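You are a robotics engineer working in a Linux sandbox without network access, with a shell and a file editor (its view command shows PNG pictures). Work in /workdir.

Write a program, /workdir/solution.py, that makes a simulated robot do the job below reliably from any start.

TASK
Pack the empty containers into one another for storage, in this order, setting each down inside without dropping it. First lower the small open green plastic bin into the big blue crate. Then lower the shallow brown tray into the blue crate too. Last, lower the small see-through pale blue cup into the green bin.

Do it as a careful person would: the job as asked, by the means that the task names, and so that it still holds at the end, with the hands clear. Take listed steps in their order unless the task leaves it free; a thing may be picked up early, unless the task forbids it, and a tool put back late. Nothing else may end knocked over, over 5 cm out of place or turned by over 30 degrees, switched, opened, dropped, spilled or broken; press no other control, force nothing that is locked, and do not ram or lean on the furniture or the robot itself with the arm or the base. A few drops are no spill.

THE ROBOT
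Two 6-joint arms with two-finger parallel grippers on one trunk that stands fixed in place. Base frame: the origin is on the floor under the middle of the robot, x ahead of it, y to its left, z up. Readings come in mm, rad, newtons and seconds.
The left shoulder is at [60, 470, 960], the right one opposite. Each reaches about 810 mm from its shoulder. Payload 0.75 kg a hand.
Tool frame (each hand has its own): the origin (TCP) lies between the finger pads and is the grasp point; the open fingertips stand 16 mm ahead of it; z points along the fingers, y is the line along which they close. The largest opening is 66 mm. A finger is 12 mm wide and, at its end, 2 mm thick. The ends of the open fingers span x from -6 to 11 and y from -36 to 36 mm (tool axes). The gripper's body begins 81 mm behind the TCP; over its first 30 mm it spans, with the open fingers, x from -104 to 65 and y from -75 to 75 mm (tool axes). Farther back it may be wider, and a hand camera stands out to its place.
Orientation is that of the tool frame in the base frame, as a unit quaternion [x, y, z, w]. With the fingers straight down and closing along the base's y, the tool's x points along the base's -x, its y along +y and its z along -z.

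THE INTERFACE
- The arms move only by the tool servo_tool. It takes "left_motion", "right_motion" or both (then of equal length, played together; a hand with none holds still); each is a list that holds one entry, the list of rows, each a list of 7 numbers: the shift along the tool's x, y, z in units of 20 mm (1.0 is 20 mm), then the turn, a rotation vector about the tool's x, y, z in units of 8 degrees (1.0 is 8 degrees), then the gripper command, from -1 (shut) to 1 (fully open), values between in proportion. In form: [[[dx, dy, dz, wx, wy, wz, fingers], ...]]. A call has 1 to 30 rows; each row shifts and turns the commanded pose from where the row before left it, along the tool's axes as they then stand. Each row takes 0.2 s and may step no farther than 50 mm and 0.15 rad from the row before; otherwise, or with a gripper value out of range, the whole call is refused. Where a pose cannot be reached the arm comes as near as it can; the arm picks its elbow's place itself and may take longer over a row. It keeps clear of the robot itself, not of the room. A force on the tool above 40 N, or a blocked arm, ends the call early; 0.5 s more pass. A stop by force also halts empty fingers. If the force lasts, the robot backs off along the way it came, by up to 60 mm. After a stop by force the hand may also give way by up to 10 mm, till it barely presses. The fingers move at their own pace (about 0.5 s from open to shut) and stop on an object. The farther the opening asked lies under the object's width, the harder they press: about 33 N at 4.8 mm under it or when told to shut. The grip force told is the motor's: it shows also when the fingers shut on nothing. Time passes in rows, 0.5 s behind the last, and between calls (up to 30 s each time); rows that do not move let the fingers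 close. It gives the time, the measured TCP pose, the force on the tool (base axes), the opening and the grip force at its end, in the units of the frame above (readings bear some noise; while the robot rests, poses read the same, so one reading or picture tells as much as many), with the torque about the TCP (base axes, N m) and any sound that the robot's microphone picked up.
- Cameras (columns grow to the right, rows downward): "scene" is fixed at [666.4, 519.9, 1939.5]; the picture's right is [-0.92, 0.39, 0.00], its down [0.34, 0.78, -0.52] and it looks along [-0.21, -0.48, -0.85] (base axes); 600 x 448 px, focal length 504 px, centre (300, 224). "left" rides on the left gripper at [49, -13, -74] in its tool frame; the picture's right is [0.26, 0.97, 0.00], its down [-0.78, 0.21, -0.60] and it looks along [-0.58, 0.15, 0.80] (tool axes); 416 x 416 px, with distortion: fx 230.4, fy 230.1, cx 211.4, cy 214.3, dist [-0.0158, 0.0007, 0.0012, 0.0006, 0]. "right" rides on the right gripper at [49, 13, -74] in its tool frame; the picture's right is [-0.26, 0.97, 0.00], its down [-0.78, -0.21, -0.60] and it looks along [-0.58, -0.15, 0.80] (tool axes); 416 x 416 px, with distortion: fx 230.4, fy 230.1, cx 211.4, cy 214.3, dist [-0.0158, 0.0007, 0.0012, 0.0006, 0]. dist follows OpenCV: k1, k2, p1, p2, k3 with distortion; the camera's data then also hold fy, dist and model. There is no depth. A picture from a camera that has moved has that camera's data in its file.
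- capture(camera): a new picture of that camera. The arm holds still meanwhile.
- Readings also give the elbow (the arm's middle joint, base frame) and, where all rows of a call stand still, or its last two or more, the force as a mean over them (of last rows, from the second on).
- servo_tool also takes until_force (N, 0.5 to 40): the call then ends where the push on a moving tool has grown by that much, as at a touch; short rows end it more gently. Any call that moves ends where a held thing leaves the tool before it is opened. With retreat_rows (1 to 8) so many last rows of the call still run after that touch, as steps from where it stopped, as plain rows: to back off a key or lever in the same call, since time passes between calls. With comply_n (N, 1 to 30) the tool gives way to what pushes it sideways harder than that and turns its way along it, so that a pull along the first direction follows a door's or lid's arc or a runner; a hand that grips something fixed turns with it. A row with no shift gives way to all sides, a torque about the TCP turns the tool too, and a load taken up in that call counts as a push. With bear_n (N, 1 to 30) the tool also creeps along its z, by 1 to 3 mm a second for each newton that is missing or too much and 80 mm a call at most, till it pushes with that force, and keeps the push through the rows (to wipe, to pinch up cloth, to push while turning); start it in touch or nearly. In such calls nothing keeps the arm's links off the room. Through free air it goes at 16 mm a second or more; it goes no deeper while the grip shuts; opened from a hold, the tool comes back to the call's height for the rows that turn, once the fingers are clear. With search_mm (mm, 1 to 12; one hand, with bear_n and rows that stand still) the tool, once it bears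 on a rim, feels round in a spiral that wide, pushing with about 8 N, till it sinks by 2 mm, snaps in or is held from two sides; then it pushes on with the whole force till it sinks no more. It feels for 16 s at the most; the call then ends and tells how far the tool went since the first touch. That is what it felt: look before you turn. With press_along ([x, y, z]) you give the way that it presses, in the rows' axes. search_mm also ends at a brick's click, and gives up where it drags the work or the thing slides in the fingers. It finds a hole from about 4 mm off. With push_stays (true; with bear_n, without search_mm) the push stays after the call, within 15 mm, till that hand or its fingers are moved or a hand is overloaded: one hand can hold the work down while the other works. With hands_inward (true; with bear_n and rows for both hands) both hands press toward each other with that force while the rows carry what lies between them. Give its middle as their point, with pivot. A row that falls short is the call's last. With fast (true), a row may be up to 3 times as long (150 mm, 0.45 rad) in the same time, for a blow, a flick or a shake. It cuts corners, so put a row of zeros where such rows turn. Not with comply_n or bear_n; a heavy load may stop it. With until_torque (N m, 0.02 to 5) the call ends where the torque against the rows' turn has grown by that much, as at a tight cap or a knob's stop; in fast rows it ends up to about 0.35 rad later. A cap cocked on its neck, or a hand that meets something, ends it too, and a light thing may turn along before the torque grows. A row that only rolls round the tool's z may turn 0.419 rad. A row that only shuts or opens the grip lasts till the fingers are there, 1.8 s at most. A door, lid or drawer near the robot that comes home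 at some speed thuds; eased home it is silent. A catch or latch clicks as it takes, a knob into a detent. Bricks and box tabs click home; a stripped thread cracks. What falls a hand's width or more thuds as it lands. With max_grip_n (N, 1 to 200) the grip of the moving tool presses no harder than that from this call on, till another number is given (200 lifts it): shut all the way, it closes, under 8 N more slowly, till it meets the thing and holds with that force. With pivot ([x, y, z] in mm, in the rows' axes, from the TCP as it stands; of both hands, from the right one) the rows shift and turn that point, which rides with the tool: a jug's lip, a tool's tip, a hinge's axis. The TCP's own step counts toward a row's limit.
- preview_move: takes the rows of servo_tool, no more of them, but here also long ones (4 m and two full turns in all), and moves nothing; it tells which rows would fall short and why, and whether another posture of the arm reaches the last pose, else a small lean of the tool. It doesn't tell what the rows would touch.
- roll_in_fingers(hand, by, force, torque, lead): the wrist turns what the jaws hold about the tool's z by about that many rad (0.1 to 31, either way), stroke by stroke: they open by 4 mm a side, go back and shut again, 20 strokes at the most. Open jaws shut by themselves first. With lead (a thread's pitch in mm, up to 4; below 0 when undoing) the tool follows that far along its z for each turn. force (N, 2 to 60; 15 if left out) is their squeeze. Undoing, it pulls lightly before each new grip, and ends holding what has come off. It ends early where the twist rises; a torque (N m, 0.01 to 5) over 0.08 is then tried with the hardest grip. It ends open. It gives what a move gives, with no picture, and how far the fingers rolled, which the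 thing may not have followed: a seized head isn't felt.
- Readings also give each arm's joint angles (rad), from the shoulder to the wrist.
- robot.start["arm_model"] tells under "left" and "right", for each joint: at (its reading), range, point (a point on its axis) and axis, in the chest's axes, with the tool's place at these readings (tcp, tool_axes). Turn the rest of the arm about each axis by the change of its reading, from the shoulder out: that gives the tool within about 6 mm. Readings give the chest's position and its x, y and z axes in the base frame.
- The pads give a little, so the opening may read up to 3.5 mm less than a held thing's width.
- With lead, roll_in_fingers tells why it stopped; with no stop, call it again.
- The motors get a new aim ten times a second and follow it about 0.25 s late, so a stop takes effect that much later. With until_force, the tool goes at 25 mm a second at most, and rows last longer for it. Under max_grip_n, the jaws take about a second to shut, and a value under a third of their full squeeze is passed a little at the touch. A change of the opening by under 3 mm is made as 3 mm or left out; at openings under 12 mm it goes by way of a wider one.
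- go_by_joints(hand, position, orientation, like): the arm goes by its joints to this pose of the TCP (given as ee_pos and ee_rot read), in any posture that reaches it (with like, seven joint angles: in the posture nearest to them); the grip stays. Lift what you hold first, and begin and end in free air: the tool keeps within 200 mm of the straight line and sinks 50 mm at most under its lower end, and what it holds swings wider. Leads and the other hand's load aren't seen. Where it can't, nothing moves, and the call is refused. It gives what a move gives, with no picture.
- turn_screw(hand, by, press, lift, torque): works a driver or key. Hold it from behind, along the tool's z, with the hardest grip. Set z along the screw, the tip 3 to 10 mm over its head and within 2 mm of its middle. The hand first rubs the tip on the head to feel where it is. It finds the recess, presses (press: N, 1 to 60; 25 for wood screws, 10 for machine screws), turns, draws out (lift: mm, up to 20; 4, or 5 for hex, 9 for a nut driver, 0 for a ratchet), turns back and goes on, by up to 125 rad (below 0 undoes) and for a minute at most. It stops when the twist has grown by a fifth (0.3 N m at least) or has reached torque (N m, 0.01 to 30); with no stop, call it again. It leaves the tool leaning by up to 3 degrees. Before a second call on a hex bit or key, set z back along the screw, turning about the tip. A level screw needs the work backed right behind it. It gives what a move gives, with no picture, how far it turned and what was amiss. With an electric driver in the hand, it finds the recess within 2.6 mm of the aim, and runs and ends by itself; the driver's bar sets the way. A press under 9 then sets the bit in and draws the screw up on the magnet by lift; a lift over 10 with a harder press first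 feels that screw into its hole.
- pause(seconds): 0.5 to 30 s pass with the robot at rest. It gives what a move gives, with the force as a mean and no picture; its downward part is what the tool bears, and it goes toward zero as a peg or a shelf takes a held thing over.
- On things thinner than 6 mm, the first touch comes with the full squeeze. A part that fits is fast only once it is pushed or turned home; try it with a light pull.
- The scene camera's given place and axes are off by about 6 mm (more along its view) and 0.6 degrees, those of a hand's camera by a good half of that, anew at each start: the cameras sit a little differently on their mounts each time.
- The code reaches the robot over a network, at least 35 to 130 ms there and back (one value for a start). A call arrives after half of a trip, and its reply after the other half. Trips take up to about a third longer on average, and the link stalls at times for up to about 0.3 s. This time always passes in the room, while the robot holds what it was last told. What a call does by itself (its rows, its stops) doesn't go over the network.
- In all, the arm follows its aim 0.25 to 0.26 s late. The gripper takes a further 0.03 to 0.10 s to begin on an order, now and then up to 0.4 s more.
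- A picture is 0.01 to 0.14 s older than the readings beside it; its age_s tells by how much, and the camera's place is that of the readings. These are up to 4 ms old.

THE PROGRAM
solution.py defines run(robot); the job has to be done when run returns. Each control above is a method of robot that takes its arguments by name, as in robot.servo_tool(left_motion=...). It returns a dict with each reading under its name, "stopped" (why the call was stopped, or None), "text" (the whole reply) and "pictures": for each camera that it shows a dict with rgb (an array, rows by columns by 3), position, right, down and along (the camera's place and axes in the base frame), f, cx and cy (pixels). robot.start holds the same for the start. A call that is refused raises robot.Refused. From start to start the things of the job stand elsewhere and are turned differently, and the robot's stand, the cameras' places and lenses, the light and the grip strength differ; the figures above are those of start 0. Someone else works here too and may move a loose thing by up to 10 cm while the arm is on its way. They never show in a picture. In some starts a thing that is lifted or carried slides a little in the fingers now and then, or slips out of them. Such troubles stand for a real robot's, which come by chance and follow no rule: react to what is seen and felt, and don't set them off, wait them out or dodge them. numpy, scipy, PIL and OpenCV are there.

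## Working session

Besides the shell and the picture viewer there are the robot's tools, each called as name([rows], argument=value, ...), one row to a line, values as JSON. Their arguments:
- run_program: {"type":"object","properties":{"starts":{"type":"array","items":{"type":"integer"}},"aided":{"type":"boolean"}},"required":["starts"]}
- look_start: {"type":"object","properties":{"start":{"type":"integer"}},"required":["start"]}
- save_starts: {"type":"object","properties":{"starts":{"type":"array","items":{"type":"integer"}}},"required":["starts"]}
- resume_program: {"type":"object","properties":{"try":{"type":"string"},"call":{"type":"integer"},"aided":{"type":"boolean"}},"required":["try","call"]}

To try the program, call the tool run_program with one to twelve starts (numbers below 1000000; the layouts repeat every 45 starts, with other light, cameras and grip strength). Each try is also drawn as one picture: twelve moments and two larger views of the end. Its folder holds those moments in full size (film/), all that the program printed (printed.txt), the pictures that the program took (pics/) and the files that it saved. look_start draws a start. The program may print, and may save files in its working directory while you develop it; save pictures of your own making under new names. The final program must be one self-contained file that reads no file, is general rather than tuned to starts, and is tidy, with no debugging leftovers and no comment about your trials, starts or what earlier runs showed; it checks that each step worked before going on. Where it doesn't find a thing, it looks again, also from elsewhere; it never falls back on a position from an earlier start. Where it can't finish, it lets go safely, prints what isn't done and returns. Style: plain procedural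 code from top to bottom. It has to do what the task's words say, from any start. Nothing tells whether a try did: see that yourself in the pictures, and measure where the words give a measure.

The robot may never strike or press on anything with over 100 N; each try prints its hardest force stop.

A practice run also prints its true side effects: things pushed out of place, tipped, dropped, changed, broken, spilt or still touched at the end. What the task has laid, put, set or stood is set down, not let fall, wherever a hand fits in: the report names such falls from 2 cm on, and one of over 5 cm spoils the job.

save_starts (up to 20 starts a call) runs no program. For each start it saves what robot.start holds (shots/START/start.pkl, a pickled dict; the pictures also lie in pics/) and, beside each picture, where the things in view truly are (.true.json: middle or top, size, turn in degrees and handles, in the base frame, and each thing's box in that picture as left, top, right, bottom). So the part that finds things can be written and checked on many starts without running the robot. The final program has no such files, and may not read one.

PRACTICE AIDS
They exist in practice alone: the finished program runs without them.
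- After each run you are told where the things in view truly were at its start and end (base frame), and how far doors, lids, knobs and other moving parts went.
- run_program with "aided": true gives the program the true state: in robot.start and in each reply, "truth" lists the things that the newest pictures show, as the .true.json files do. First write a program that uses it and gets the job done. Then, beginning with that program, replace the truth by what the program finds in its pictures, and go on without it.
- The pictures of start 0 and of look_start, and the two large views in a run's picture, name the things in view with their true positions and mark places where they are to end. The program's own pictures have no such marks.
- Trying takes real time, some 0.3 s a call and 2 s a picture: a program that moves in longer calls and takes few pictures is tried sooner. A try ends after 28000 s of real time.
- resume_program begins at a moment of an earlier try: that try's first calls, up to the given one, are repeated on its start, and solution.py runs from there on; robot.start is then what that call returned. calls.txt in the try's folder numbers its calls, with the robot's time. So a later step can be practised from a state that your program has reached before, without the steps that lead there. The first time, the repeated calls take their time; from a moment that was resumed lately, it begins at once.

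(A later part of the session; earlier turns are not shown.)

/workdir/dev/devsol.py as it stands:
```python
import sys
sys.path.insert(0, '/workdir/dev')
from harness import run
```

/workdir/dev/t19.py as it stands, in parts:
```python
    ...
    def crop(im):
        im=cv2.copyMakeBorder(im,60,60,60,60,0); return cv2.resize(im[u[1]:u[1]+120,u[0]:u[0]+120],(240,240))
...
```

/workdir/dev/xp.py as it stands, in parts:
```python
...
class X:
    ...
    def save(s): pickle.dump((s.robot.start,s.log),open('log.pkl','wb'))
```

run_program(starts=[31007,42018,53029,64031,75042,86053,97064,108075,119086,130097,141108,152119], aided=false)

```text
start 31007: the program ran to its end; ended at 191 s after 117 calls; force stops 0; side effects: none; picture: runs/028_start31007/film.png
truly, at the start (base frame, mm): capsule box middle [447.0, -314.0, 935.0], turned -158.0 degrees; can box middle [568.0, 82.0, 994.0], turned 5.0 degrees; finds tray middle [540.0, 380.0, 921.0], turned 6.0 degrees; dosing cup middle [606.0, -196.0, 939.0], turned -124.0 degrees; freshener button middle [668.0, -572.0, 1079.0], slid to -0.0 (shut 0.0, open 4.0); air freshener middle [668.0, -572.0, 989.0], turned -125.0 degrees; scouring sponge middle [678.0, 399.0, 987.0]; sponge middle [675.0, 390.0, 928.0]; dish cloth middle [691.0, 399.0, 953.0], its own corners [[690.0, 447.0, 946.0], [684.0, 441.0, 947.0], [619.0, 426.0, 941.0], [635.0, 431.0, 950.0]], 38% lying open
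truly, at the end (base frame, mm): capsule box middle [552.0, 16.0, 943.0], turned 180.0 degrees; can box middle [569.0, 82.0, 994.0], turned 5.0 degrees; finds tray middle [631.0, 170.0, 925.0], turned 9.0 degrees; dosing cup middle [560.0, 8.0, 951.0], turned -111.0 degrees; freshener button middle [668.0, -572.0, 1079.0], slid to -0.0 (shut 0.0, open 4.0); air freshener middle [668.0, -572.0, 989.0], turned -125.0 degrees; scouring sponge middle [678.0, 399.0, 987.0]
truly, parts that move: freshener button slides from 0 (shut) to 4 (open) mm: -0 at the start, -0 to -0 on the way, -0 at the end; tap spout turns from -37 (shut) to 20 (open) degrees: -37 at the start, -37 to -37 on the way, -37 at the end; cold tap turns from 0 (shut) to 90 (open) degrees: 0 at the start, 0 to 0 on the way, 0 at the end; hot tap turns from 0 (shut) to 90 (open) degrees: -0 at the start, -0 to -0 on the way, -0 at the end; boiler spur switch turns from -10 (shut) to 10 (open) degrees: 10 at the start, 10 to 10 on the way, 10 at the end; room light switch turns from -10 (shut) to 10 (open) degrees: 10 at the start, 10 to 10 on the way, 10 at the end

start 42018: the program ran to its end; ended at 198 s after 121 calls; force stops 1, the hardest at 40 N; side effects: none; picture: runs/028_start42018/film.png
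truly, at the start (base frame, mm): capsule box middle [412.0, -404.0, 935.0], turned -29.0 degrees; can box middle [547.0, -57.0, 994.0], turned 91.0 degrees; finds tray middle [452.0, 290.0, 921.0], turned 16.0 degrees; dosing cup middle [603.0, -462.0, 939.0], turned -93.0 degrees; freshener button middle [618.0, -722.0, 1079.0], slid to -0.0 (shut 0.0, open 4.0); scouring sponge middle [628.0, 249.0, 987.0]; tap spout middle [731.0, 436.0, 1105.0], turned to -37.0 degrees (shut -37.0, open 20.0); air freshener middle [618.0, -722.0, 989.0], turned -125.0 degrees
truly, at the end (base frame, mm): capsule box middle [592.0, -127.0, 943.0], turned 2.0 degrees; can box middle [548.0, -57.0, 994.0], turned 91.0 degrees; finds tray middle [576.0, 28.0, 925.0], turned 8.0 degrees; dosing cup middle [605.0, -139.0, 951.0], turned -79.0 degrees; freshener button middle [618.0, -722.0, 1079.0], slid to -0.0 (shut 0.0, open 4.0)
truly, parts that move: freshener button slides from 0 (shut) to 4 (open) mm: -0 at the start, -0 to -0 on the way, -0 at the end; tap spout turns from -37 (shut) to 20 (open) degrees: -37 at the start, -37 to -37 on the way, -37 at the end; cold tap turns from 0 (shut) to 90 (open) degrees: 0 at the start, 0 to 0 on the way, 0 at the end; hot tap turns from 0 (shut) to 90 (open) degrees: -0 at the start, -0 to -0 on the way, -0 at the end; room light switch turns from -10 (shut) to 10 (open) degrees: 10 at the start, 10 to 10 on the way, 10 at the end; boiler spur switch turns from -10 (shut) to 10 (open) degrees: 10 at the start, 10 to 10 on the way, 10 at the end
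Setback in pack: stopped in row 1 (right hand): the force on the tool passed its limit at 40 N (the readings are from after the stop); the commanded pose is now the measured one

start 53029: the program ran to its end; ended at 184 s after 120 calls; force stops 0; side effects: none; picture: runs/028_start53029/film.png
truly, at the start (base frame, mm): capsule box middle [401.0, -343.0, 935.0], turned 84.0 degrees; can box middle [470.0, -13.0, 994.0], turned -90.0 degrees; finds tray middle [381.0, 309.0, 921.0], turned -91.0 degrees; dosing cup middle [565.0, -388.0, 939.0], turned 52.0 degrees; freshener button middle [568.0, -672.0, 1079.0], slid to -0.0 (shut 0.0, open 4.0); scouring sponge middle [578.0, 299.0, 987.0]; air freshener middle [568.0, -672.0, 989.0], turned -125.0 degrees; tap spout middle [681.0, 486.0, 1105.0], turned to -37.0 degrees (shut -37.0, open 20.0); dish cloth middle [591.0, 299.0, 953.0], its own corners [[590.0, 347.0, 946.0], [584.0, 341.0, 947.0], [519.0, 326.0, 941.0], [535.0, 331.0, 950.0]], 38% lying open; sponge middle [575.0, 290.0, 928.0]; liner pack middle [705.0, -605.0, 1099.0]; caddy lid middle [715.0, -600.0, 1080.0], turned -122.0 degrees
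truly, at the end (base frame, mm): capsule box middle [423.0, -96.0, 943.0], turned 1.0 degrees; can box middle [470.0, -13.0, 994.0], turned -90.0 degrees; finds tray middle [429.0, 88.0, 925.0], turned 0.0 degrees; dosing cup middle [399.0, -101.0, 951.0], turned -133.0 degrees; freshener button middle [568.0, -672.0, 1079.0], slid to -0.0 (shut 0.0, open 4.0); scouring sponge middle [578.0, 299.0, 987.0]; air freshener middle [568.0, -672.0, 989.0], turned -125.0 degrees; tap spout middle [681.0, 486.0, 1105.0], turned to -37.0 degrees (shut -37.0, open 20.0); dish cloth middle [591.0, 299.0, 953.0], its own corners [[590.0, 347.0, 946.0], [584.0, 341.0, 947.0], [519.0, 326.0, 941.0], [535.0, 331.0, 950.0]], 38% lying open; sponge middle [575.0, 290.0, 928.0]; liner pack middle [705.0, -605.0, 1099.0]; caddy lid middle [715.0, -600.0, 1080.0], turned -122.0 degrees; lid middle [632.0, 203.0, 997.0], turned -100.0 degrees
truly, parts that move: freshener button slides from 0 (shut) to 4 (open) mm: -0 at the start, -0 to -0 on the way, -0 at the end; tap spout turns from -37 (shut) to 20 (open) degrees: -37 at the start, -37 to -37 on the way, -37 at the end; cold tap turns from 0 (shut) to 90 (open) degrees: 0 at the start, 0 to 0 on the way, 0 at the end

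start 64031: the program ran to its end; ended at 206 s after 132 calls; force stops 0; side effects: none; picture: runs/028_start64031/film.png
truly, at the start (base frame, mm): capsule box middle [395.0, -343.0, 935.0], turned -119.0 degrees; can box middle [470.0, 87.0, 994.0], turned -90.0 degrees; finds tray middle [377.0, 368.0, 921.0], turned 0.0 degrees; dosing cup middle [563.0, -236.0, 939.0], turned 18.0 degrees; freshener button middle [568.0, -572.0, 1079.0], slid to -0.0 (shut 0.0, open 4.0); air freshener middle [568.0, -572.0, 989.0], turned -125.0 degrees; scouring sponge middle [578.0, 399.0, 987.0]; dish cloth middle [591.0, 399.0, 953.0], its own corners [[590.0, 447.0, 946.0], [584.0, 441.0, 947.0], [519.0, 426.0, 941.0], [535.0, 431.0, 950.0]], 38% lying open; sponge middle [575.0, 390.0, 928.0]; tap spout middle [681.0, 586.0, 1105.0], turned to -37.0 degrees (shut -37.0, open 20.0); lid middle [632.0, 303.0, 997.0], turned -100.0 degrees; liner pack middle [705.0, -505.0, 1099.0]; caddy lid middle [715.0, -500.0, 1080.0], turned -122.0 degrees; pine oil bottle middle [632.0, 303.0, 959.0], turned -100.0 degrees
truly, at the end (base frame, mm): capsule box middle [479.0, 16.0, 943.0], turned -90.0 degrees; can box middle [470.0, 87.0, 994.0], turned -90.0 degrees; finds tray middle [418.0, 187.0, 925.0], turned 179.0 degrees; dosing cup middle [485.0, 36.0, 951.0], turned 33.0 degrees; freshener button middle [568.0, -572.0, 1079.0], slid to -0.0 (shut 0.0, open 4.0); air freshener middle [568.0, -572.0, 989.0], turned -125.0 degrees; scouring sponge middle [578.0, 399.0, 987.0]; dish cloth middle [591.0, 399.0, 953.0], its own corners [[590.0, 447.0, 946.0], [584.0, 441.0, 947.0], [519.0, 426.0, 941.0], [535.0, 431.0, 950.0]], 38% lying open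; sponge middle [575.0, 390.0, 928.0]; liner pack middle [705.0, -505.0, 1099.0]; lid middle [632.0, 303.0, 997.0], turned -100.0 degrees; caddy lid middle [715.0, -500.0, 1080.0], turned -122.0 degrees; pine oil bottle middle [632.0, 303.0, 959.0], turned -100.0 degrees; food waste caddy middle [715.0, -500.0, 992.0], turned -122.0 degrees
truly, parts that move: freshener button slides from 0 (shut) to 4 (open) mm: -0 at the start, -0 to -0 on the way, -0 at the end; tap spout turns from -37 (shut) to 20 (open) degrees: -37 at the start, -37 to -37 on the way, -37 at the end; boiler spur switch turns from -10 (shut) to 10 (open) degrees: 10 at the start, 10 to 10 on the way, 10 at the end
Setback in pack: the fingers came down on something

start 75042: the program ran to its end; ended at 194 s after 120 calls; force stops 0; side effects: none; picture: runs/028_start75042/film.png
truly, at the start (base frame, mm): capsule box middle [401.0, -365.0, 935.0], turned 36.0 degrees; can box middle [536.0, 48.0, 994.0], turned -94.0 degrees; finds tray middle [446.0, 388.0, 921.0], turned 3.0 degrees; dosing cup middle [578.0, -296.0, 939.0], turned -87.0 degrees; freshener button middle [618.0, -622.0, 1079.0], slid to -0.0 (shut 0.0, open 4.0); scouring sponge middle [628.0, 349.0, 987.0]; air freshener middle [618.0, -622.0, 989.0], turned -125.0 degrees; dish cloth middle [641.0, 349.0, 953.0], its own corners [[640.0, 397.0, 946.0], [634.0, 391.0, 947.0], [569.0, 376.0, 941.0], [585.0, 381.0, 950.0]], 38% lying open; sponge middle [625.0, 340.0, 928.0]; tap spout middle [731.0, 536.0, 1105.0], turned to -37.0 degrees (shut -37.0, open 20.0)
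truly, at the end (base frame, mm): capsule box middle [562.0, -23.0, 943.0], turned -7.0 degrees; can box middle [536.0, 48.0, 994.0], turned -94.0 degrees; finds tray middle [570.0, 135.0, 925.0], turned -3.0 degrees; dosing cup middle [568.0, -45.0, 951.0], turned -80.0 degrees; freshener button middle [618.0, -622.0, 1079.0], slid to -0.0 (shut 0.0, open 4.0); scouring sponge middle [628.0, 349.0, 987.0]; air freshener middle [618.0, -622.0, 989.0], turned -125.0 degrees; sponge middle [625.0, 340.0, 928.0]; dish cloth middle [641.0, 349.0, 953.0], its own corners [[640.0, 397.0, 946.0], [634.0, 391.0, 947.0], [569.0, 376.0, 941.0], [585.0, 381.0, 950.0]], 38% lying open
truly, parts that move: freshener button slides from 0 (shut) to 4 (open) mm: -0 at the start, -0 to -0 on the way, -0 at the end; tap spout turns from -37 (shut) to 20 (open) degrees: -37 at the start, -37 to -37 on the way, -37 at the end; cold tap turns from 0 (shut) to 90 (open) degrees: 0 at the start, 0 to 0 on the way, 0 at the end; hot tap turns from 0 (shut) to 90 (open) degrees: -0 at the start, -0 to -0 on the way, -0 at the end; boiler spur switch turns from -10 (shut) to 10 (open) degrees: 10 at the start, 10 to 10 on the way, 10 at the end
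Setback in pack: it has slid in the fingers

start 86053: the program ran to its end; ended at 185 s after 116 calls; force stops 0; side effects: none; picture: runs/028_start86053/film.png
truly, at the start (base frame, mm): capsule box middle [401.0, -357.0, 935.0], turned 139.0 degrees; can box middle [492.0, 46.0, 994.0], turned 87.0 degrees; finds tray middle [501.0, 352.0, 921.0], turned -70.0 degrees; dosing cup middle [573.0, -397.0, 939.0], turned 51.0 degrees; room light switch middle [245.0, -690.0, 1174.0], turned to 10.0 degrees (shut -10.0, open 10.0); freshener button middle [618.0, -622.0, 1079.0], slid to -0.0 (shut 0.0, open 4.0); scouring sponge middle [628.0, 349.0, 987.0]; air freshener middle [618.0, -622.0, 989.0], turned -125.0 degrees; dish cloth middle [641.0, 349.0, 953.0], its own corners [[640.0, 397.0, 946.0], [634.0, 391.0, 947.0], [569.0, 376.0, 941.0], [585.0, 381.0, 950.0]], 38% lying open; sponge middle [625.0, 340.0, 928.0]; tap spout middle [731.0, 536.0, 1105.0], turned to -37.0 degrees (shut -37.0, open 20.0)
truly, at the end (base frame, mm): capsule box middle [514.0, -43.0, 943.0], turned 177.0 degrees; can box middle [492.0, 46.0, 994.0], turned 87.0 degrees; finds tray middle [473.0, 135.0, 925.0], turned -5.0 degrees; dosing cup middle [529.0, -48.0, 951.0], turned 50.0 degrees; freshener button middle [618.0, -622.0, 1079.0], slid to -0.0 (shut 0.0, open 4.0); scouring sponge middle [628.0, 349.0, 987.0]; air freshener middle [618.0, -622.0, 989.0], turned -125.0 degrees; sponge middle [625.0, 340.0, 928.0]; dish cloth middle [641.0, 349.0, 953.0], its own corners [[640.0, 397.0, 946.0], [634.0, 391.0, 947.0], [569.0, 376.0, 941.0], [585.0, 381.0, 950.0]], 38% lying open
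truly, parts that move: room light switch turns from -10 (shut) to 10 (open) degrees: 10 at the start, 10 to 10 on the way, 10 at the end; freshener button slides from 0 (shut) to 4 (open) mm: -0 at the start, -0 to -0 on the way, -0 at the end; tap spout turns from -37 (shut) to 20 (open) degrees: -37 at the start, -37 to -37 on the way, -37 at the end; cold tap turns from 0 (shut) to 90 (open) degrees: 0 at the start, 0 to 0 on the way, 0 at the end; hot tap turns from 0 (shut) to 90 (open) degrees: -0 at the start, -0 to -0 on the way, -0 at the end

start 97064: the program ran to its end; ended at 203 s after 128 calls; force stops 0; side effects: none; picture: runs/028_start97064/film.png
truly, at the start (base frame, mm): capsule box middle [474.0, -257.0, 935.0], turned 4.0 degrees; can box middle [570.0, 87.0, 994.0], turned -90.0 degrees; finds tray middle [494.0, 425.0, 921.0], turned -164.0 degrees; dosing cup middle [653.0, -241.0, 939.0], turned 157.0 degrees; freshener button middle [668.0, -572.0, 1079.0], slid to -0.0 (shut 0.0, open 4.0); air freshener middle [668.0, -572.0, 989.0], turned -125.0 degrees; scouring sponge middle [678.0, 399.0, 987.0]; sponge middle [675.0, 390.0, 928.0]
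truly, at the end (base frame, mm): capsule box middle [581.0, 11.0, 943.0], turned -16.0 degrees; can box middle [570.0, 87.0, 994.0], turned -90.0 degrees; finds tray middle [623.0, 183.0, 925.0], turned -171.0 degrees; dosing cup middle [567.0, 10.0, 951.0], turned -173.0 degrees; freshener button middle [668.0, -572.0, 1079.0], slid to -0.0 (shut 0.0, open 4.0); air freshener middle [668.0, -572.0, 989.0], turned -125.0 degrees; scouring sponge middle [678.0, 399.0, 987.0]
truly, parts that move: freshener button slides from 0 (shut) to 4 (open) mm: -0 at the start, -0 to -0 on the way, -0 at the end; tap spout turns from -37 (shut) to 20 (open) degrees: -37 at the start, -37 to -37 on the way, -37 at the end; cold tap turns from 0 (shut) to 90 (open) degrees: 0 at the start, 0 to 0 on the way, 0 at the end; hot tap turns from 0 (shut) to 90 (open) degrees: -0 at the start, -0 to -0 on the way, -0 at the end; boiler spur switch turns from -10 (shut) to 10 (open) degrees: 10 at the start, 10 to 10 on the way, 10 at the end; room light switch turns from -10 (shut) to 10 (open) degrees: 10 at the start, 10 to 10 on the way, 10 at the end
Setback in pack: it does not show where it was

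start 108075: the program ran to its end; ended at 183 s after 117 calls; force stops 0; side effects: none; picture: runs/028_start108075/film.png
truly, at the start (base frame, mm): capsule box middle [361.0, -212.0, 935.0], turned 3.0 degrees; can box middle [476.0, 84.0, 994.0], turned 4.0 degrees; finds tray middle [425.0, 410.0, 921.0], turned -91.0 degrees; dosing cup middle [535.0, -223.0, 939.0], turned -150.0 degrees; freshener button middle [568.0, -572.0, 1079.0], slid to -0.0 (shut 0.0, open 4.0); scouring sponge middle [578.0, 399.0, 987.0]; air freshener middle [568.0, -572.0, 989.0], turned -125.0 degrees; dish cloth middle [591.0, 399.0, 953.0], its own corners [[590.0, 447.0, 946.0], [584.0, 441.0, 947.0], [519.0, 426.0, 941.0], [535.0, 431.0, 950.0]], 38% lying open; sponge middle [575.0, 390.0, 928.0]; tap spout middle [681.0, 586.0, 1105.0], turned to -37.0 degrees (shut -37.0, open 20.0); liner pack middle [705.0, -505.0, 1099.0]; caddy lid middle [715.0, -500.0, 1080.0], turned -122.0 degrees; pine oil bottle middle [632.0, 303.0, 959.0], turned -100.0 degrees
truly, at the end (base frame, mm): capsule box middle [548.0, 39.0, 943.0], turned -16.0 degrees; can box middle [477.0, 84.0, 994.0], turned 4.0 degrees; finds tray middle [378.0, 130.0, 925.0], turned 94.0 degrees; dosing cup middle [540.0, 29.0, 951.0], turned -130.0 degrees; freshener button middle [568.0, -572.0, 1079.0], slid to -0.0 (shut 0.0, open 4.0); air freshener middle [568.0, -572.0, 989.0], turned -125.0 degrees; scouring sponge middle [578.0, 399.0, 987.0]; dish cloth middle [591.0, 399.0, 953.0], its own corners [[590.0, 447.0, 946.0], [584.0, 441.0, 947.0], [519.0, 426.0, 941.0], [535.0, 431.0, 950.0]], 38% lying open; sponge middle [575.0, 390.0, 928.0]; tap spout middle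 [681.0, 586.0, 1105.0], turned to -37.0 degrees (shut -37.0, open 20.0); liner pack middle [705.0, -505.0, 1099.0]; lid middle [632.0, 303.0, 997.0], turned -100.0 degrees; caddy lid middle [715.0, -500.0, 1080.0], turned -122.0 degrees; pine oil bottle middle [632.0, 303.0, 959.0], turned -100.0 degrees
truly, parts that move: freshener button slides from 0 (shut) to 4 (open) mm: -0 at the start, -0 to -0 on the way, -0 at the end; tap spout turns from -37 (shut) to 20 (open) degrees: -37 at the start, -37 to -37 on the way, -37 at the end; cold tap turns from 0 (shut) to 90 (open) degrees: 0 at the start, 0 to 0 on the way, 0 at the end; hot tap turns from 0 (shut) to 90 (open) degrees: -0 at the start, -0 to -0 on the way, -0 at the end

start 119086: the program ran to its end; ended at 238 s after 125 calls; force stops 3, the hardest at 40 N; side effects: none; picture: runs/028_start119086/film.png
truly, at the start (base frame, mm): capsule box middle [464.0, -365.0, 935.0], turned 8.0 degrees; can box middle [523.0, -76.0, 994.0], turned 93.0 degrees; finds tray middle [457.0, 312.0, 921.0], turned 87.0 degrees; dosing cup middle [647.0, -443.0, 939.0], turned 166.0 degrees; freshener button middle [668.0, -672.0, 1079.0], slid to -0.0 (shut 0.0, open 4.0); scouring sponge middle [678.0, 299.0, 987.0]
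truly, at the end (base frame, mm): capsule box middle [557.0, -146.0, 943.0], turned -3.0 degrees; can box middle [523.0, -76.0, 994.0], turned 93.0 degrees; finds tray middle [535.0, 13.0, 925.0], turned 7.0 degrees; dosing cup middle [568.0, -157.0, 951.0], turned 167.0 degrees; freshener button middle [668.0, -672.0, 1079.0], slid to -0.0 (shut 0.0, open 4.0)
truly, parts that move: freshener button slides from 0 (shut) to 4 (open) mm: -0 at the start, -0 to -0 on the way, -0 at the end; tap spout turns from -37 (shut) to 20 (open) degrees: -37 at the start, -37 to -37 on the way, -37 at the end; boiler spur switch turns from -10 (shut) to 10 (open) degrees: 10 at the start, 10 to 10 on the way, 10 at the end; cold tap turns from 0 (shut) to 90 (open) degrees: 0 at the start, 0 to 0 on the way, 0 at the end
Setback in pack: stopped in row 4 (left hand): the force on the tool passed its limit at 40 N (the readings are from after the stop); the commanded pose is now the measured one
Setback in pack: stopped in row 12 (left hand): the force on the tool passed its limit at 40 N (the readings are from after the stop); the commanded pose is now the measured one
Setback in pack: stopped in row 8 (left hand): the force on the tool passed its limit at 40 N (the readings are from after the stop); the commanded pose is now the measured one

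start 130097: the program ran to its end; ended at 184 s after 118 calls; force stops 0; side effects: none; picture: runs/028_start130097/film.png
truly, at the start (base frame, mm): capsule box middle [447.0, -314.0, 935.0], turned -158.0 degrees; can box middle [568.0, 82.0, 994.0], turned 5.0 degrees; finds tray middle [540.0, 380.0, 921.0], turned 6.0 degrees; dosing cup middle [606.0, -196.0, 939.0], turned -124.0 degrees; room light switch middle [295.0, -640.0, 1174.0], turned to 10.0 degrees (shut -10.0, open 10.0); freshener button middle [668.0, -572.0, 1079.0], slid to -0.0 (shut 0.0, open 4.0); air freshener middle [668.0, -572.0, 989.0], turned -125.0 degrees; scouring sponge middle [678.0, 399.0, 987.0]; sponge middle [675.0, 390.0, 928.0]; dish cloth middle [691.0, 399.0, 953.0], its own corners [[690.0, 447.0, 946.0], [684.0, 441.0, 947.0], [619.0, 426.0, 941.0], [635.0, 431.0, 950.0]], 38% lying open
truly, at the end (base frame, mm): capsule box middle [551.0, 21.0, 943.0], turned -177.0 degrees; can box middle [569.0, 82.0, 994.0], turned 5.0 degrees; finds tray middle [621.0, 168.0, 925.0], turned 11.0 degrees; dosing cup middle [558.0, 7.0, 951.0], turned -108.0 degrees; room light switch middle [295.0, -640.0, 1174.0], turned to 10.0 degrees (shut -10.0, open 10.0); freshener button middle [668.0, -572.0, 1079.0], slid to -0.0 (shut 0.0, open 4.0); air freshener middle [668.0, -572.0, 989.0], turned -125.0 degrees; scouring sponge middle [678.0, 399.0, 988.0]
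truly, parts that move: room light switch turns from -10 (shut) to 10 (open) degrees: 10 at the start, 10 to 10 on the way, 10 at the end; freshener button slides from 0 (shut) to 4 (open) mm: -0 at the start, -0 to -0 on the way, -0 at the end; tap spout turns from -37 (shut) to 20 (open) degrees: -37 at the start, -37 to -37 on the way, -37 at the end; cold tap turns from 0 (shut) to 90 (open) degrees: 0 at the start, 0 to 0 on the way, 0 at the end; hot tap turns from 0 (shut) to 90 (open) degrees: -0 at the start, -0 to -0 on the way, -0 at the end; boiler spur switch turns from -10 (shut) to 10 (open) degrees: 10 at the start, 10 to 10 on the way, 10 at the end

start 141108: the program ran to its end; ended at 204 s after 128 calls; force stops 0; side effects: none; picture: runs/028_start141108/film.png
truly, at the start (base frame, mm): capsule box middle [412.0, -404.0, 935.0], turned -29.0 degrees; can box middle [547.0, -57.0, 994.0], turned 91.0 degrees; finds tray middle [452.0, 290.0, 921.0], turned 16.0 degrees; dosing cup middle [603.0, -462.0, 939.0], turned -93.0 degrees; freshener button middle [618.0, -722.0, 1079.0], slid to -0.0 (shut 0.0, open 4.0); scouring sponge middle [628.0, 249.0, 987.0]; tap spout middle [731.0, 436.0, 1105.0], turned to -37.0 degrees (shut -37.0, open 20.0); air freshener middle [618.0, -722.0, 989.0], turned -125.0 degrees
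truly, at the end (base frame, mm): capsule box middle [579.0, -139.0, 943.0], turned 2.0 degrees; can box middle [548.0, -57.0, 994.0], turned 91.0 degrees; finds tray middle [564.0, 27.0, 925.0], turned 10.0 degrees; dosing cup middle [594.0, -145.0, 951.0], turned -88.0 degrees; freshener button middle [618.0, -722.0, 1079.0], slid to -0.0 (shut 0.0, open 4.0); scouring sponge middle [628.0, 249.0, 987.0]; air freshener middle [618.0, -722.0, 989.0], turned -125.0 degrees
truly, parts that move: freshener button slides from 0 (shut) to 4 (open) mm: -0 at the start, -0 to -0 on the way, -0 at the end; tap spout turns from -37 (shut) to 20 (open) degrees: -37 at the start, -37 to -37 on the way, -37 at the end; cold tap turns from 0 (shut) to 90 (open) degrees: 0 at the start, 0 to 0 on the way, 0 at the end; hot tap turns from 0 (shut) to 90 (open) degrees: -0 at the start, -0 to -0 on the way, -0 at the end; room light switch turns from -10 (shut) to 10 (open) degrees: 10 at the start, 10 to 10 on the way, 10 at the end; boiler spur switch turns from -10 (shut) to 10 (open) degrees: 10 at the start, 10 to 10 on the way, 10 at the end
Setback in pack: it does not show where it was

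start 152119: the program ran to its end; ended at 183 s after 117 calls; force stops 0; side effects: none; picture: runs/028_start152119/film.png
truly, at the start (base frame, mm): capsule box middle [401.0, -343.0, 935.0], turned 84.0 degrees; can box middle [470.0, -13.0, 994.0], turned -90.0 degrees; finds tray middle [381.0, 309.0, 921.0], turned -91.0 degrees; dosing cup middle [565.0, -388.0, 939.0], turned 52.0 degrees; freshener button middle [568.0, -672.0, 1079.0], slid to -0.0 (shut 0.0, open 4.0); scouring sponge middle [578.0, 299.0, 987.0]; air freshener middle [568.0, -672.0, 989.0], turned -125.0 degrees; tap spout middle [681.0, 486.0, 1105.0], turned to -37.0 degrees (shut -37.0, open 20.0); dish cloth middle [591.0, 299.0, 953.0], its own corners [[590.0, 347.0, 946.0], [584.0, 341.0, 947.0], [519.0, 326.0, 941.0], [535.0, 331.0, 950.0]], 38% lying open; sponge middle [575.0, 290.0, 928.0]; liner pack middle [705.0, -605.0, 1099.0]; caddy lid middle [715.0, -600.0, 1080.0], turned -122.0 degrees
truly, at the end (base frame, mm): capsule box middle [428.0, -98.0, 943.0], turned -1.0 degrees; can box middle [470.0, -13.0, 994.0], turned -90.0 degrees; finds tray middle [426.0, 82.0, 925.0], turned -2.0 degrees; dosing cup middle [405.0, -99.0, 951.0], turned -140.0 degrees; freshener button middle [568.0, -672.0, 1079.0], slid to -0.0 (shut 0.0, open 4.0); scouring sponge middle [578.0, 299.0, 987.0]; air freshener middle [568.0, -672.0, 989.0], turned -125.0 degrees; tap spout middle [681.0, 486.0, 1105.0], turned to -37.0 degrees (shut -37.0, open 20.0); dish cloth middle [591.0, 299.0, 953.0], its own corners [[590.0, 347.0, 946.0], [584.0, 341.0, 947.0], [519.0, 326.0, 941.0], [535.0, 331.0, 950.0]], 38% lying open; sponge middle [575.0, 290.0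, 928.0]; liner pack middle [705.0, -605.0, 1099.0]; caddy lid middle [715.0, -600.0, 1080.0], turned -122.0 degrees
truly, parts that move: freshener button slides from 0 (shut) to 4 (open) mm: -0 at the start, -0 to -0 on the way, -0 at the end; tap spout turns from -37 (shut) to 20 (open) degrees: -37 at the start, -37 to -37 on the way, -37 at the end; cold tap turns from 0 (shut) to 90 (open) degrees: 0 at the start, 0 to 0 on the way, 0 at the end
```

```bash
cd /workdir/dev && cp prog.py prog_v028.py && cp devsol.py ../solution.py
```

```text
(no output)
```

run_program(starts=[119086,42018,75042,64031], aided=true)

```text
start 119086: the program ran to its end; ended at 201 s after 118 calls; force stops 1, the hardest at 40 N; side effects: none; picture: runs/029_start119086/film.png
truly, at the start (base frame, mm): capsule box middle [464.0, -365.0, 935.0], turned 8.0 degrees; can box middle [523.0, -76.0, 994.0], turned 93.0 degrees; finds tray middle [457.0, 312.0, 921.0], turned 87.0 degrees; dosing cup middle [647.0, -443.0, 939.0], turned 166.0 degrees; freshener button middle [668.0, -672.0, 1079.0], slid to -0.0 (shut 0.0, open 4.0); scouring sponge middle [678.0, 299.0, 987.0]
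truly, at the end (base frame, mm): capsule box middle [569.0, -148.0, 943.0], turned -8.0 degrees; can box middle [523.0, -76.0, 994.0], turned 93.0 degrees; finds tray middle [537.0, 19.0, 925.0], turned 14.0 degrees; dosing cup middle [579.0, -159.0, 951.0], turned 157.0 degrees; freshener button middle [668.0, -672.0, 1079.0], slid to -0.0 (shut 0.0, open 4.0)
truly, parts that move: freshener button slides from 0 (shut) to 4 (open) mm: -0 at the start, -0 to -0 on the way, -0 at the end; tap spout turns from -37 (shut) to 20 (open) degrees: -37 at the start, -37 to -37 on the way, -37 at the end; boiler spur switch turns from -10 (shut) to 10 (open) degrees: 10 at the start, 10 to 10 on the way, 10 at the end; cold tap turns from 0 (shut) to 90 (open) degrees: 0 at the start, 0 to 0 on the way, 0 at the end
Setback in pack: stopped in row 11 (left hand): the force on the tool passed its limit at 40 N (the readings are from after the st
calls 118 real 262

start 42018: the program ran to its end; ended at 186 s after 118 calls; force stops 0; side effects: none; picture: runs/029_start42018/film.png
truly, at the start (base frame, mm): capsule box middle [412.0, -404.0, 935.0], turned -29.0 degrees; can box middle [547.0, -57.0, 994.0], turned 91.0 degrees; finds tray middle [452.0, 290.0, 921.0], turned 16.0 degrees; dosing cup middle [603.0, -462.0, 939.0], turned -93.0 degrees; freshener button middle [618.0, -722.0, 1079.0], slid to -0.0 (shut 0.0, open 4.0); scouring sponge middle [628.0, 249.0, 987.0]; tap spout middle [731.0, 436.0, 1105.0], turned to -37.0 degrees (shut -37.0, open 20.0); air freshener middle [618.0, -722.0, 989.0], turned -125.0 degrees
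truly, at the end (base frame, mm): capsule box middle [583.0, -136.0, 943.0], turned -2.0 degrees; can box middle [548.0, -57.0, 994.0], turned 91.0 degrees; finds tray middle [568.0, 23.0, 925.0], turned 6.0 degrees; dosing cup middle [598.0, -139.0, 951.0], turned -91.0 degrees; freshener button middle [618.0, -722.0, 1079.0], slid to -0.0 (shut 0.0, open 4.0); scouring sponge middle [628.0, 249.0, 987.0]
truly, parts that move: freshener button slides from 0 (shut) to 4 (open) mm: -0 at the start, -0 to -0 on the way, -0 at the end; tap spout turns from -37 (shut) to 20 (open) degrees: -37 at the start, -37 to -37 on the way, -37 at the end; cold tap turns from 0 (shut) to 90 (open) degrees: 0 at the start, 0 to 0 on the way, 0 at the end; hot tap turns from 0 (shut) to 90 (open) degrees: -0 at the start, -0 to -0 on the way, -0 at the end; room light switch turns from -10 (shut) to 10 (open) degrees: 10 at the start, 10 to 10 on the way, 10 at the end; boiler spur switch turns from -10 (shut) to 10 (open) degrees: 10 at the start, 10 to 10 on the way, 10 at the end
calls 118 real 250

start 75042: the program ran to its end; ended at 194 s after 121 calls; force stops 1, the hardest at 40 N; side effects: none; picture: runs/029_start75042/film.png
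truly, at the start (base frame, mm): capsule box middle [401.0, -365.0, 935.0], turned 36.0 degrees; can box middle [536.0, 48.0, 994.0], turned -94.0 degrees; finds tray middle [446.0, 388.0, 921.0], turned 3.0 degrees; dosing cup middle [578.0, -296.0, 939.0], turned -87.0 degrees; freshener button middle [618.0, -622.0, 1079.0], slid to -0.0 (shut 0.0, open 4.0); scouring sponge middle [628.0, 349.0, 987.0]; air freshener middle [618.0, -622.0, 989.0], turned -125.0 degrees; dish cloth middle [641.0, 349.0, 953.0], its own corners [[640.0, 397.0, 946.0], [634.0, 391.0, 947.0], [569.0, 376.0, 941.0], [585.0, 381.0, 950.0]], 38% lying open; sponge middle [625.0, 340.0, 928.0]; tap spout middle [731.0, 536.0, 1105.0], turned to -37.0 degrees (shut -37.0, open 20.0)
truly, at the end (base frame, mm): capsule box middle [548.0, -32.0, 943.0], turned -3.0 degrees; can box middle [536.0, 48.0, 994.0], turned -94.0 degrees; finds tray middle [570.0, 130.0, 925.0], turned -4.0 degrees; dosing cup middle [558.0, -46.0, 951.0], turned -81.0 degrees; freshener button middle [618.0, -622.0, 1079.0], slid to -0.0 (shut 0.0, open 4.0); scouring sponge middle [628.0, 349.0, 987.0]; air freshener middle [618.0, -622.0, 989.0], turned -125.0 degrees; sponge middle [625.0, 340.0, 928.0]; dish cloth middle [641.0, 349.0, 953.0], its own corners [[640.0, 397.0, 946.0], [634.0, 391.0, 947.0], [569.0, 376.0, 941.0], [585.0, 381.0, 950.0]], 38% lying open
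truly, parts that move: freshener button slides from 0 (shut) to 4 (open) mm: -0 at the start, -0 to -0 on the way, -0 at the end; tap spout turns from -37 (shut) to 20 (open) degrees: -37 at the start, -37 to -37 on the way, -37 at the end; cold tap turns from 0 (shut) to 90 (open) degrees: 0 at the start, 0 to 0 on the way, 0 at the end; hot tap turns from 0 (shut) to 90 (open) degrees: -0 at the start, -0 to -0 on the way, -0 at the end; boiler spur switch turns from -10 (shut) to 10 (open) degrees: 10 at the start, 10 to 10 on the way, 10 at the end
Setback in pack: stopped in row 1 (right hand): the force on the tool passed its limit at 40 N (the readings are from after the st
calls 121 real 252

start 64031: the program ran to its end; ended at 185 s after 118 calls; force stops 0; side effects: none; picture: runs/029_start64031/film.png
truly, at the start (base frame, mm): capsule box middle [395.0, -343.0, 935.0], turned -119.0 degrees; can box middle [470.0, 87.0, 994.0], turned -90.0 degrees; finds tray middle [377.0, 368.0, 921.0], turned 0.0 degrees; dosing cup middle [563.0, -236.0, 939.0], turned 18.0 degrees; freshener button middle [568.0, -572.0, 1079.0], slid to -0.0 (shut 0.0, open 4.0); air freshener middle [568.0, -572.0, 989.0], turned -125.0 degrees; scouring sponge middle [578.0, 399.0, 987.0]; dish cloth middle [591.0, 399.0, 953.0], its own corners [[590.0, 447.0, 946.0], [584.0, 441.0, 947.0], [519.0, 426.0, 941.0], [535.0, 431.0, 950.0]], 38% lying open; sponge middle [575.0, 390.0, 928.0]; tap spout middle [681.0, 586.0, 1105.0], turned to -37.0 degrees (shut -37.0, open 20.0); lid middle [632.0, 303.0, 997.0], turned -100.0 degrees; liner pack middle [705.0, -505.0, 1099.0]; caddy lid middle [715.0, -500.0, 1080.0], turned -122.0 degrees;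 pine oil bottle middle [632.0, 303.0, 959.0], turned -100.0 degrees
truly, at the end (base frame, mm): capsule box middle [490.0, 20.0, 943.0], turned -91.0 degrees; can box middle [470.0, 87.0, 994.0], turned -90.0 degrees; finds tray middle [428.0, 191.0, 925.0], turned 180.0 degrees; dosing cup middle [488.0, 46.0, 951.0], turned 50.0 degrees; freshener button middle [568.0, -572.0, 1079.0], slid to -0.0 (shut 0.0, open 4.0); air freshener middle [568.0, -572.0, 989.0], turned -125.0 degrees; scouring sponge middle [578.0, 399.0, 987.0]; dish cloth middle [591.0, 399.0, 953.0], its own corners [[590.0, 447.0, 946.0], [584.0, 441.0, 947.0], [519.0, 426.0, 941.0], [535.0, 431.0, 950.0]], 38% lying open; sponge middle [575.0, 390.0, 928.0]; liner pack middle [705.0, -505.0, 1099.0]; lid middle [632.0, 303.0, 997.0], turned -100.0 degrees; caddy lid middle [715.0, -500.0, 1080.0], turned -122.0 degrees; pine oil bottle middle [632.0, 303.0, 959.0], turned -100.0 degrees; food waste caddy middle [715.0, -500.0, 992.0], turned -122.0 degrees
truly, parts that move: freshener button slides from 0 (shut) to 4 (open) mm: -0 at the start, -0 to -0 on the way, -0 at the end; tap spout turns from -37 (shut) to 20 (open) degrees: -37 at the start, -37 to -37 on the way, -37 at the end; boiler spur switch turns from -10 (shut) to 10 (open) degrees: 10 at the start, 10 to 10 on the way, 10 at the end
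calls 118 real 268
```

```bash
cd /workdir/dev && cp prog.py ../solution.py; N=$(ls ../runs | tail -1 | cut -c1-3); python3 sm.py $N; for k in 119086 42018 75042 64031; do echo == $k; grep -B4 -A1 "^SAY" ../runs/${N}_start$k/dev.txt | cut -c1-150; done
```

```text
start42018 
  bin r c2 t0 29/36: 51/1 45/1 g2.2 H(1,1,4 12/12) >(-3,-1,2 12) T2 
  tray l c11 t21 18/36: 45/.92 38/.95 T-0 g1.9 H(-1,2,-1 19/20) >(-6,3,-1 20) T-1 
  cup r c5 t18 30/30: 68/.99 52/.97 g4.7 H(4,-0,3 15/20) >(-0,2,1 17) T-1
start64031 
  bin r c3 t21 30/35: 35/1 31/1 g2.2 H(5,-1,5 12/12) >(-1,-2,2 10) T3 
  tray l c2 t0 36/31: 46/1 34/1 T-2 g2.2 H(3,-4,8 12/11) T0 
  cup r c11 t31 24/22: 64/.98 52/.97 g6.1 H(4,2,5 13/16) T1
start75042 
  bin r c9 t24 25/32: 25/1 24/1 g2.0 H(-4,-4,6 15/13) >(-2,-4,1 12) T1 
  tray l c0 t3 33/44: 57/.98 44/1 T-0 g2.0 H(-5,0,0 13/12) >(-2,2,1 13) T-3 
  cup r c8 t28 26/26: 63/.95 60/.96 g4.9 H(-1,-2,5 13/14) >(1,3,4 16) T-0 !!pack: stopped in row 1 (right hand): the force on the tool passed its limit at 40 N (the readin
start119086 
  bin r c4 t27 31/32: 38/.90 28/1 g2.1 H(2,-2,4 4/3) >(1,0,4 4) T2 
  tray l c25 t21 19/27: 38/.97 36/1 T-0 g2.1 H(-2,0,-2 20/22) >(0,-1,-1 22) T-4 !!pack: stopped in row 11 (left hand): the force on the tool passed its limit at 40 N (the readin 
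  cup r c2 t11 32/28: 68/.99 51/.97 g1.7 H(6,5,3 16/18) T-0
== 119086
  touch at -4.719884605563607
#80 fingers 22.0 -> 22.1
#81 t126.8 l to [465.  -9. 973.] err [-0.5  0.1 -2.5] rot [ 0.5  0.3 -0.2] F [-18.  18.  -5.] gap 22.1 span 594 
#82 t129.5 l to [ 430.  -14. 1124.] err [ 24.6  -0.  -72.2] rot [7.3 5.1 0.6] F [-24.  25. -14.] gap 22.1 span 597 stopped in row 11 (left hand): the 
SAY Setback in pack: stopped in row 11 (left hand): the force on the tool passed its limit at 40 N (the readings are from after the stop); the command
== pack tray
== 42018
== 75042
  touch at -0.3848324210092642
#114 fingers 22.0 -> 21.5
#115 t180.0 r to [ 540.  -23. 1008.] err [  2.9  -1.  -28.5] rot [-1.8  1.7 -0.6] F [26. 23.  4.] gap 21.5 span 598 
#116 t180.7 r to [ 508.  -41. 1126.] err [  34.3   18.  -139.2] rot [-11.6   5.1  -0.5] F [-22. -20.  -9.] gap 21.5 span 597 stopped in row 1 (right h
SAY Setback in pack: stopped in row 1 (right hand): the force on the tool passed its limit at 40 N (the readings are from after the stop); the command
== pack cup
== 64031
```

```bash
cd /workdir/dev && python3 - <<'E'
import glob,re,numpy as np
R=[]
for d in sorted(glob.glob('/workdir/runs/0[12][0-9]_*')):
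    n=int(d.split('/')[-1][:3])
    if n<18: continue
    try: L=open(d+'/dev.txt').read().splitlines()
    except: continue
    ctx=''; 
    for l in L:
        if l.startswith('=='): ctx=l[3:]
        if 'fingers 22' in l: ctx='out '+ctx[4:]
        m=re.search(r'F \[(.*?)\] gap ([\d.]+) span (\d+)(.*)',l)
        if m: R.append((d.split('/')[-1],ctx,np.linalg.norm([float(x) for x in m[1].split()]),int(m[3]),'stopped' in m[4]))
F=np.array([r[2] for r in R]); S=np.array([r[3] for r in R])
for a,b in ((300,500),(500,550),(550,570),(570,580),(580,585),(585,590),(590,594),(594,597),(597,610)):
    k=(S>=a)&(S<b); print(a,b,k.sum(),np.percentile(F[k],[50,90,99,100]).round(), sum(r[4] for r,q in zip(R,k) if q))
from collections import Counter
print(Counter(r[1] for r in R if r[3]>=592))
print([(r[0],r[1],round(r[2]),r[3]) for r in R if r[2]>36 or r[4]])
E
grep -n "servo\|stop" ../runs/028_start119086/calls.txt | sed -n 50,80p | tr '\n' ';'
```

```text
300 500 1075 [ 9. 17. 26. 32.] 0
500 550 383 [15. 22. 26. 28.] 0
550 570 250 [21. 27. 30. 31.] 0
570 580 418 [24. 31. 34. 36.] 0
580 585 258 [26. 32. 36. 36.] 0
585 590 240 [27. 33. 36. 38.] 0
590 594 197 [25. 34. 37. 37.] 0
594 597 138 [29. 35. 38. 39.] 0
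597 610 188 [27. 35. 37. 38.] 3
Counter({'put cup': 162, 'put bin': 95, 'put tray': 54, 'out cup': 24, 'pick tray': 19, 'out bin': 17, 'locate bin': 16, 'locate cup': 10, 'out tray': 9, 'locate tray': 6})
[('020_start108', 'put bin', 37, 598), ('020_start108', 'put cup', 36, 597), ('020_start47', 'put bin', 37, 597), ('021_start3', 'put tray', 37, 595), ('021_start9', 'put bin', 37, 593), ('021_start9', 'put cup', 36, 595), ('025_start20001', 'out cup', 36, 596), ('025_start20002', 'put bin', 36, 590), ('025_start20002', 'locate bin', 38, 588), ('025_start20002', 'put cup', 38, 596), ('025_start20008', 'out bin', 37, 591), ('025_start20008', 'locate bin', 37, 593), ('025_start20013', 'out tray', 37, 594), ('026_start20002', 'put bin', 37, 597), ('026_start20002', 'out bin', 36, 588), ('026_start20002', 'put cup', 36, 588), ('026_start20002', 'out cup', 37, 594), ('027_start1003', 'locate bin', 36, 584), ('027_start1003', 'put cup', 36, 594), ('027_start7081', 'put tray', 39, 594), ('027_start7081', 'out tray', 38, 597), ('027_start7081', 'locate tray', 36, 581), ('029_start119086', 'out tray', 37, 597), ('029_start119086', 'locate tray', 36, 579), ('029_start42018', 'out cup', 37, 597), ('029_start75042', 'put cup', 37, 595), ('029_start75042', 'out cup', 31, 597)]
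68:68 111.3 s servo_tool;70:70 114.5 s servo_tool;71:71 116.3 s servo_tool;73:73 118.3 s servo_tool;74:74 119.5 s servo_tool;75:75 120.8 s servo_tool;76:76 121.8 s servo_tool;77:77 123.0 s servo_tool;78:78 124.0 s servo_tool;79:79 125.1 s servo_tool;80:80 125.9 s servo_tool;81:81 126.9 s servo_tool;82:82 128.4 s servo_tool;83:83 129.8 s servo_tool;84:84 131.5 s servo_tool;85:85 134.5 s servo_tool;86:86 136.7 s servo_tool;87:87 138.9 s servo_tool;88:88 142.6 s servo_tool;90:90 149.4 s servo_tool;91:91 151.4 s servo_tool;92:92 156.4 s servo_tool;94:94 164.6 s servo_tool;95:95 166.4 s servo_tool;96:96 169.3 s servo_tool;98:98 173.2 s servo_tool;100:100 174.8 s servo_tool;101:101 177.0 s servo_tool;102:102 178.7 s servo_tool;103:103 180.1 s servo_tool;104:104 181.1 s servo_tool;
```

```bash
cd /workdir && for k in 75042 64031 97064 141108; do echo == $k; ls runs/028_start$k/pics | grep png | sed 's/.png//' | tail -n +12 | tr '\n' ' '; echo; done; cmp solution.py dev/prog_v028.py && echo same
```

```text
== 75042
018_right 021_right 025_right 027_right 040_scene 043_scene 046_right 064_right 068_left 072_left 074_left 089_scene 092_left 109_left 112_right 116_right 118_right 130_scene 133_right 143_right 
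== 64031
018_right 021_right 025_right 027_right 040_scene 043_right 057_right 061_left 065_left 067_left 084_scene 087_left 103_left 106_right 110_right 112_right 122_right 126_right 128_right 140_scene 143_right 156_right 
== 97064
019_right 020_scene 022_right 025_right 029_right 031_right 044_scene 047_right 061_right 065_left 069_left 071_left 086_scene 089_left 104_left 107_right 111_right 113_right 118_right 121_right 123_right 135_scene 138_right 152_right 
== 141108
018_right 021_right 025_right 027_right 032_right 037_right 039_right 052_scene 055_right 069_right 073_left 077_left 079_left 095_scene 098_left 115_left 118_right 122_right 124_right 136_scene 139_right 153_right 
same
```

```bash
cd /workdir && python3 - <<'E'
from PIL import Image, ImageDraw
rows=[(75042,['027_right','040_scene','043_scene','046_right']),(64031,['106_right','112_right','122_right','128_right']),(97064,['107_right','111_right','113_right','118_right']),(141108,['021_right','025_right','027_right','032_right'])]
W=Image.new('RGB',(4*360,4*300))
for j,(k,fs) in enumerate(rows):
    for i,f in enumerate(fs):
        im=Image.open(f'runs/028_start{k}/pics/{f}.png').convert('RGB')
        im=im.crop((100,0,500,333)).resize((360,300)) if 'scene' in f else im.crop((0,0,416,346)).resize((360,300))
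        ImageDraw.Draw(im).text((4,286),f'{k} {f}',fill=(255,255,0)); W.paste(im,(i*360,j*300))
W.save('/tmp/a.png')
E
```

```text
(no output)
```

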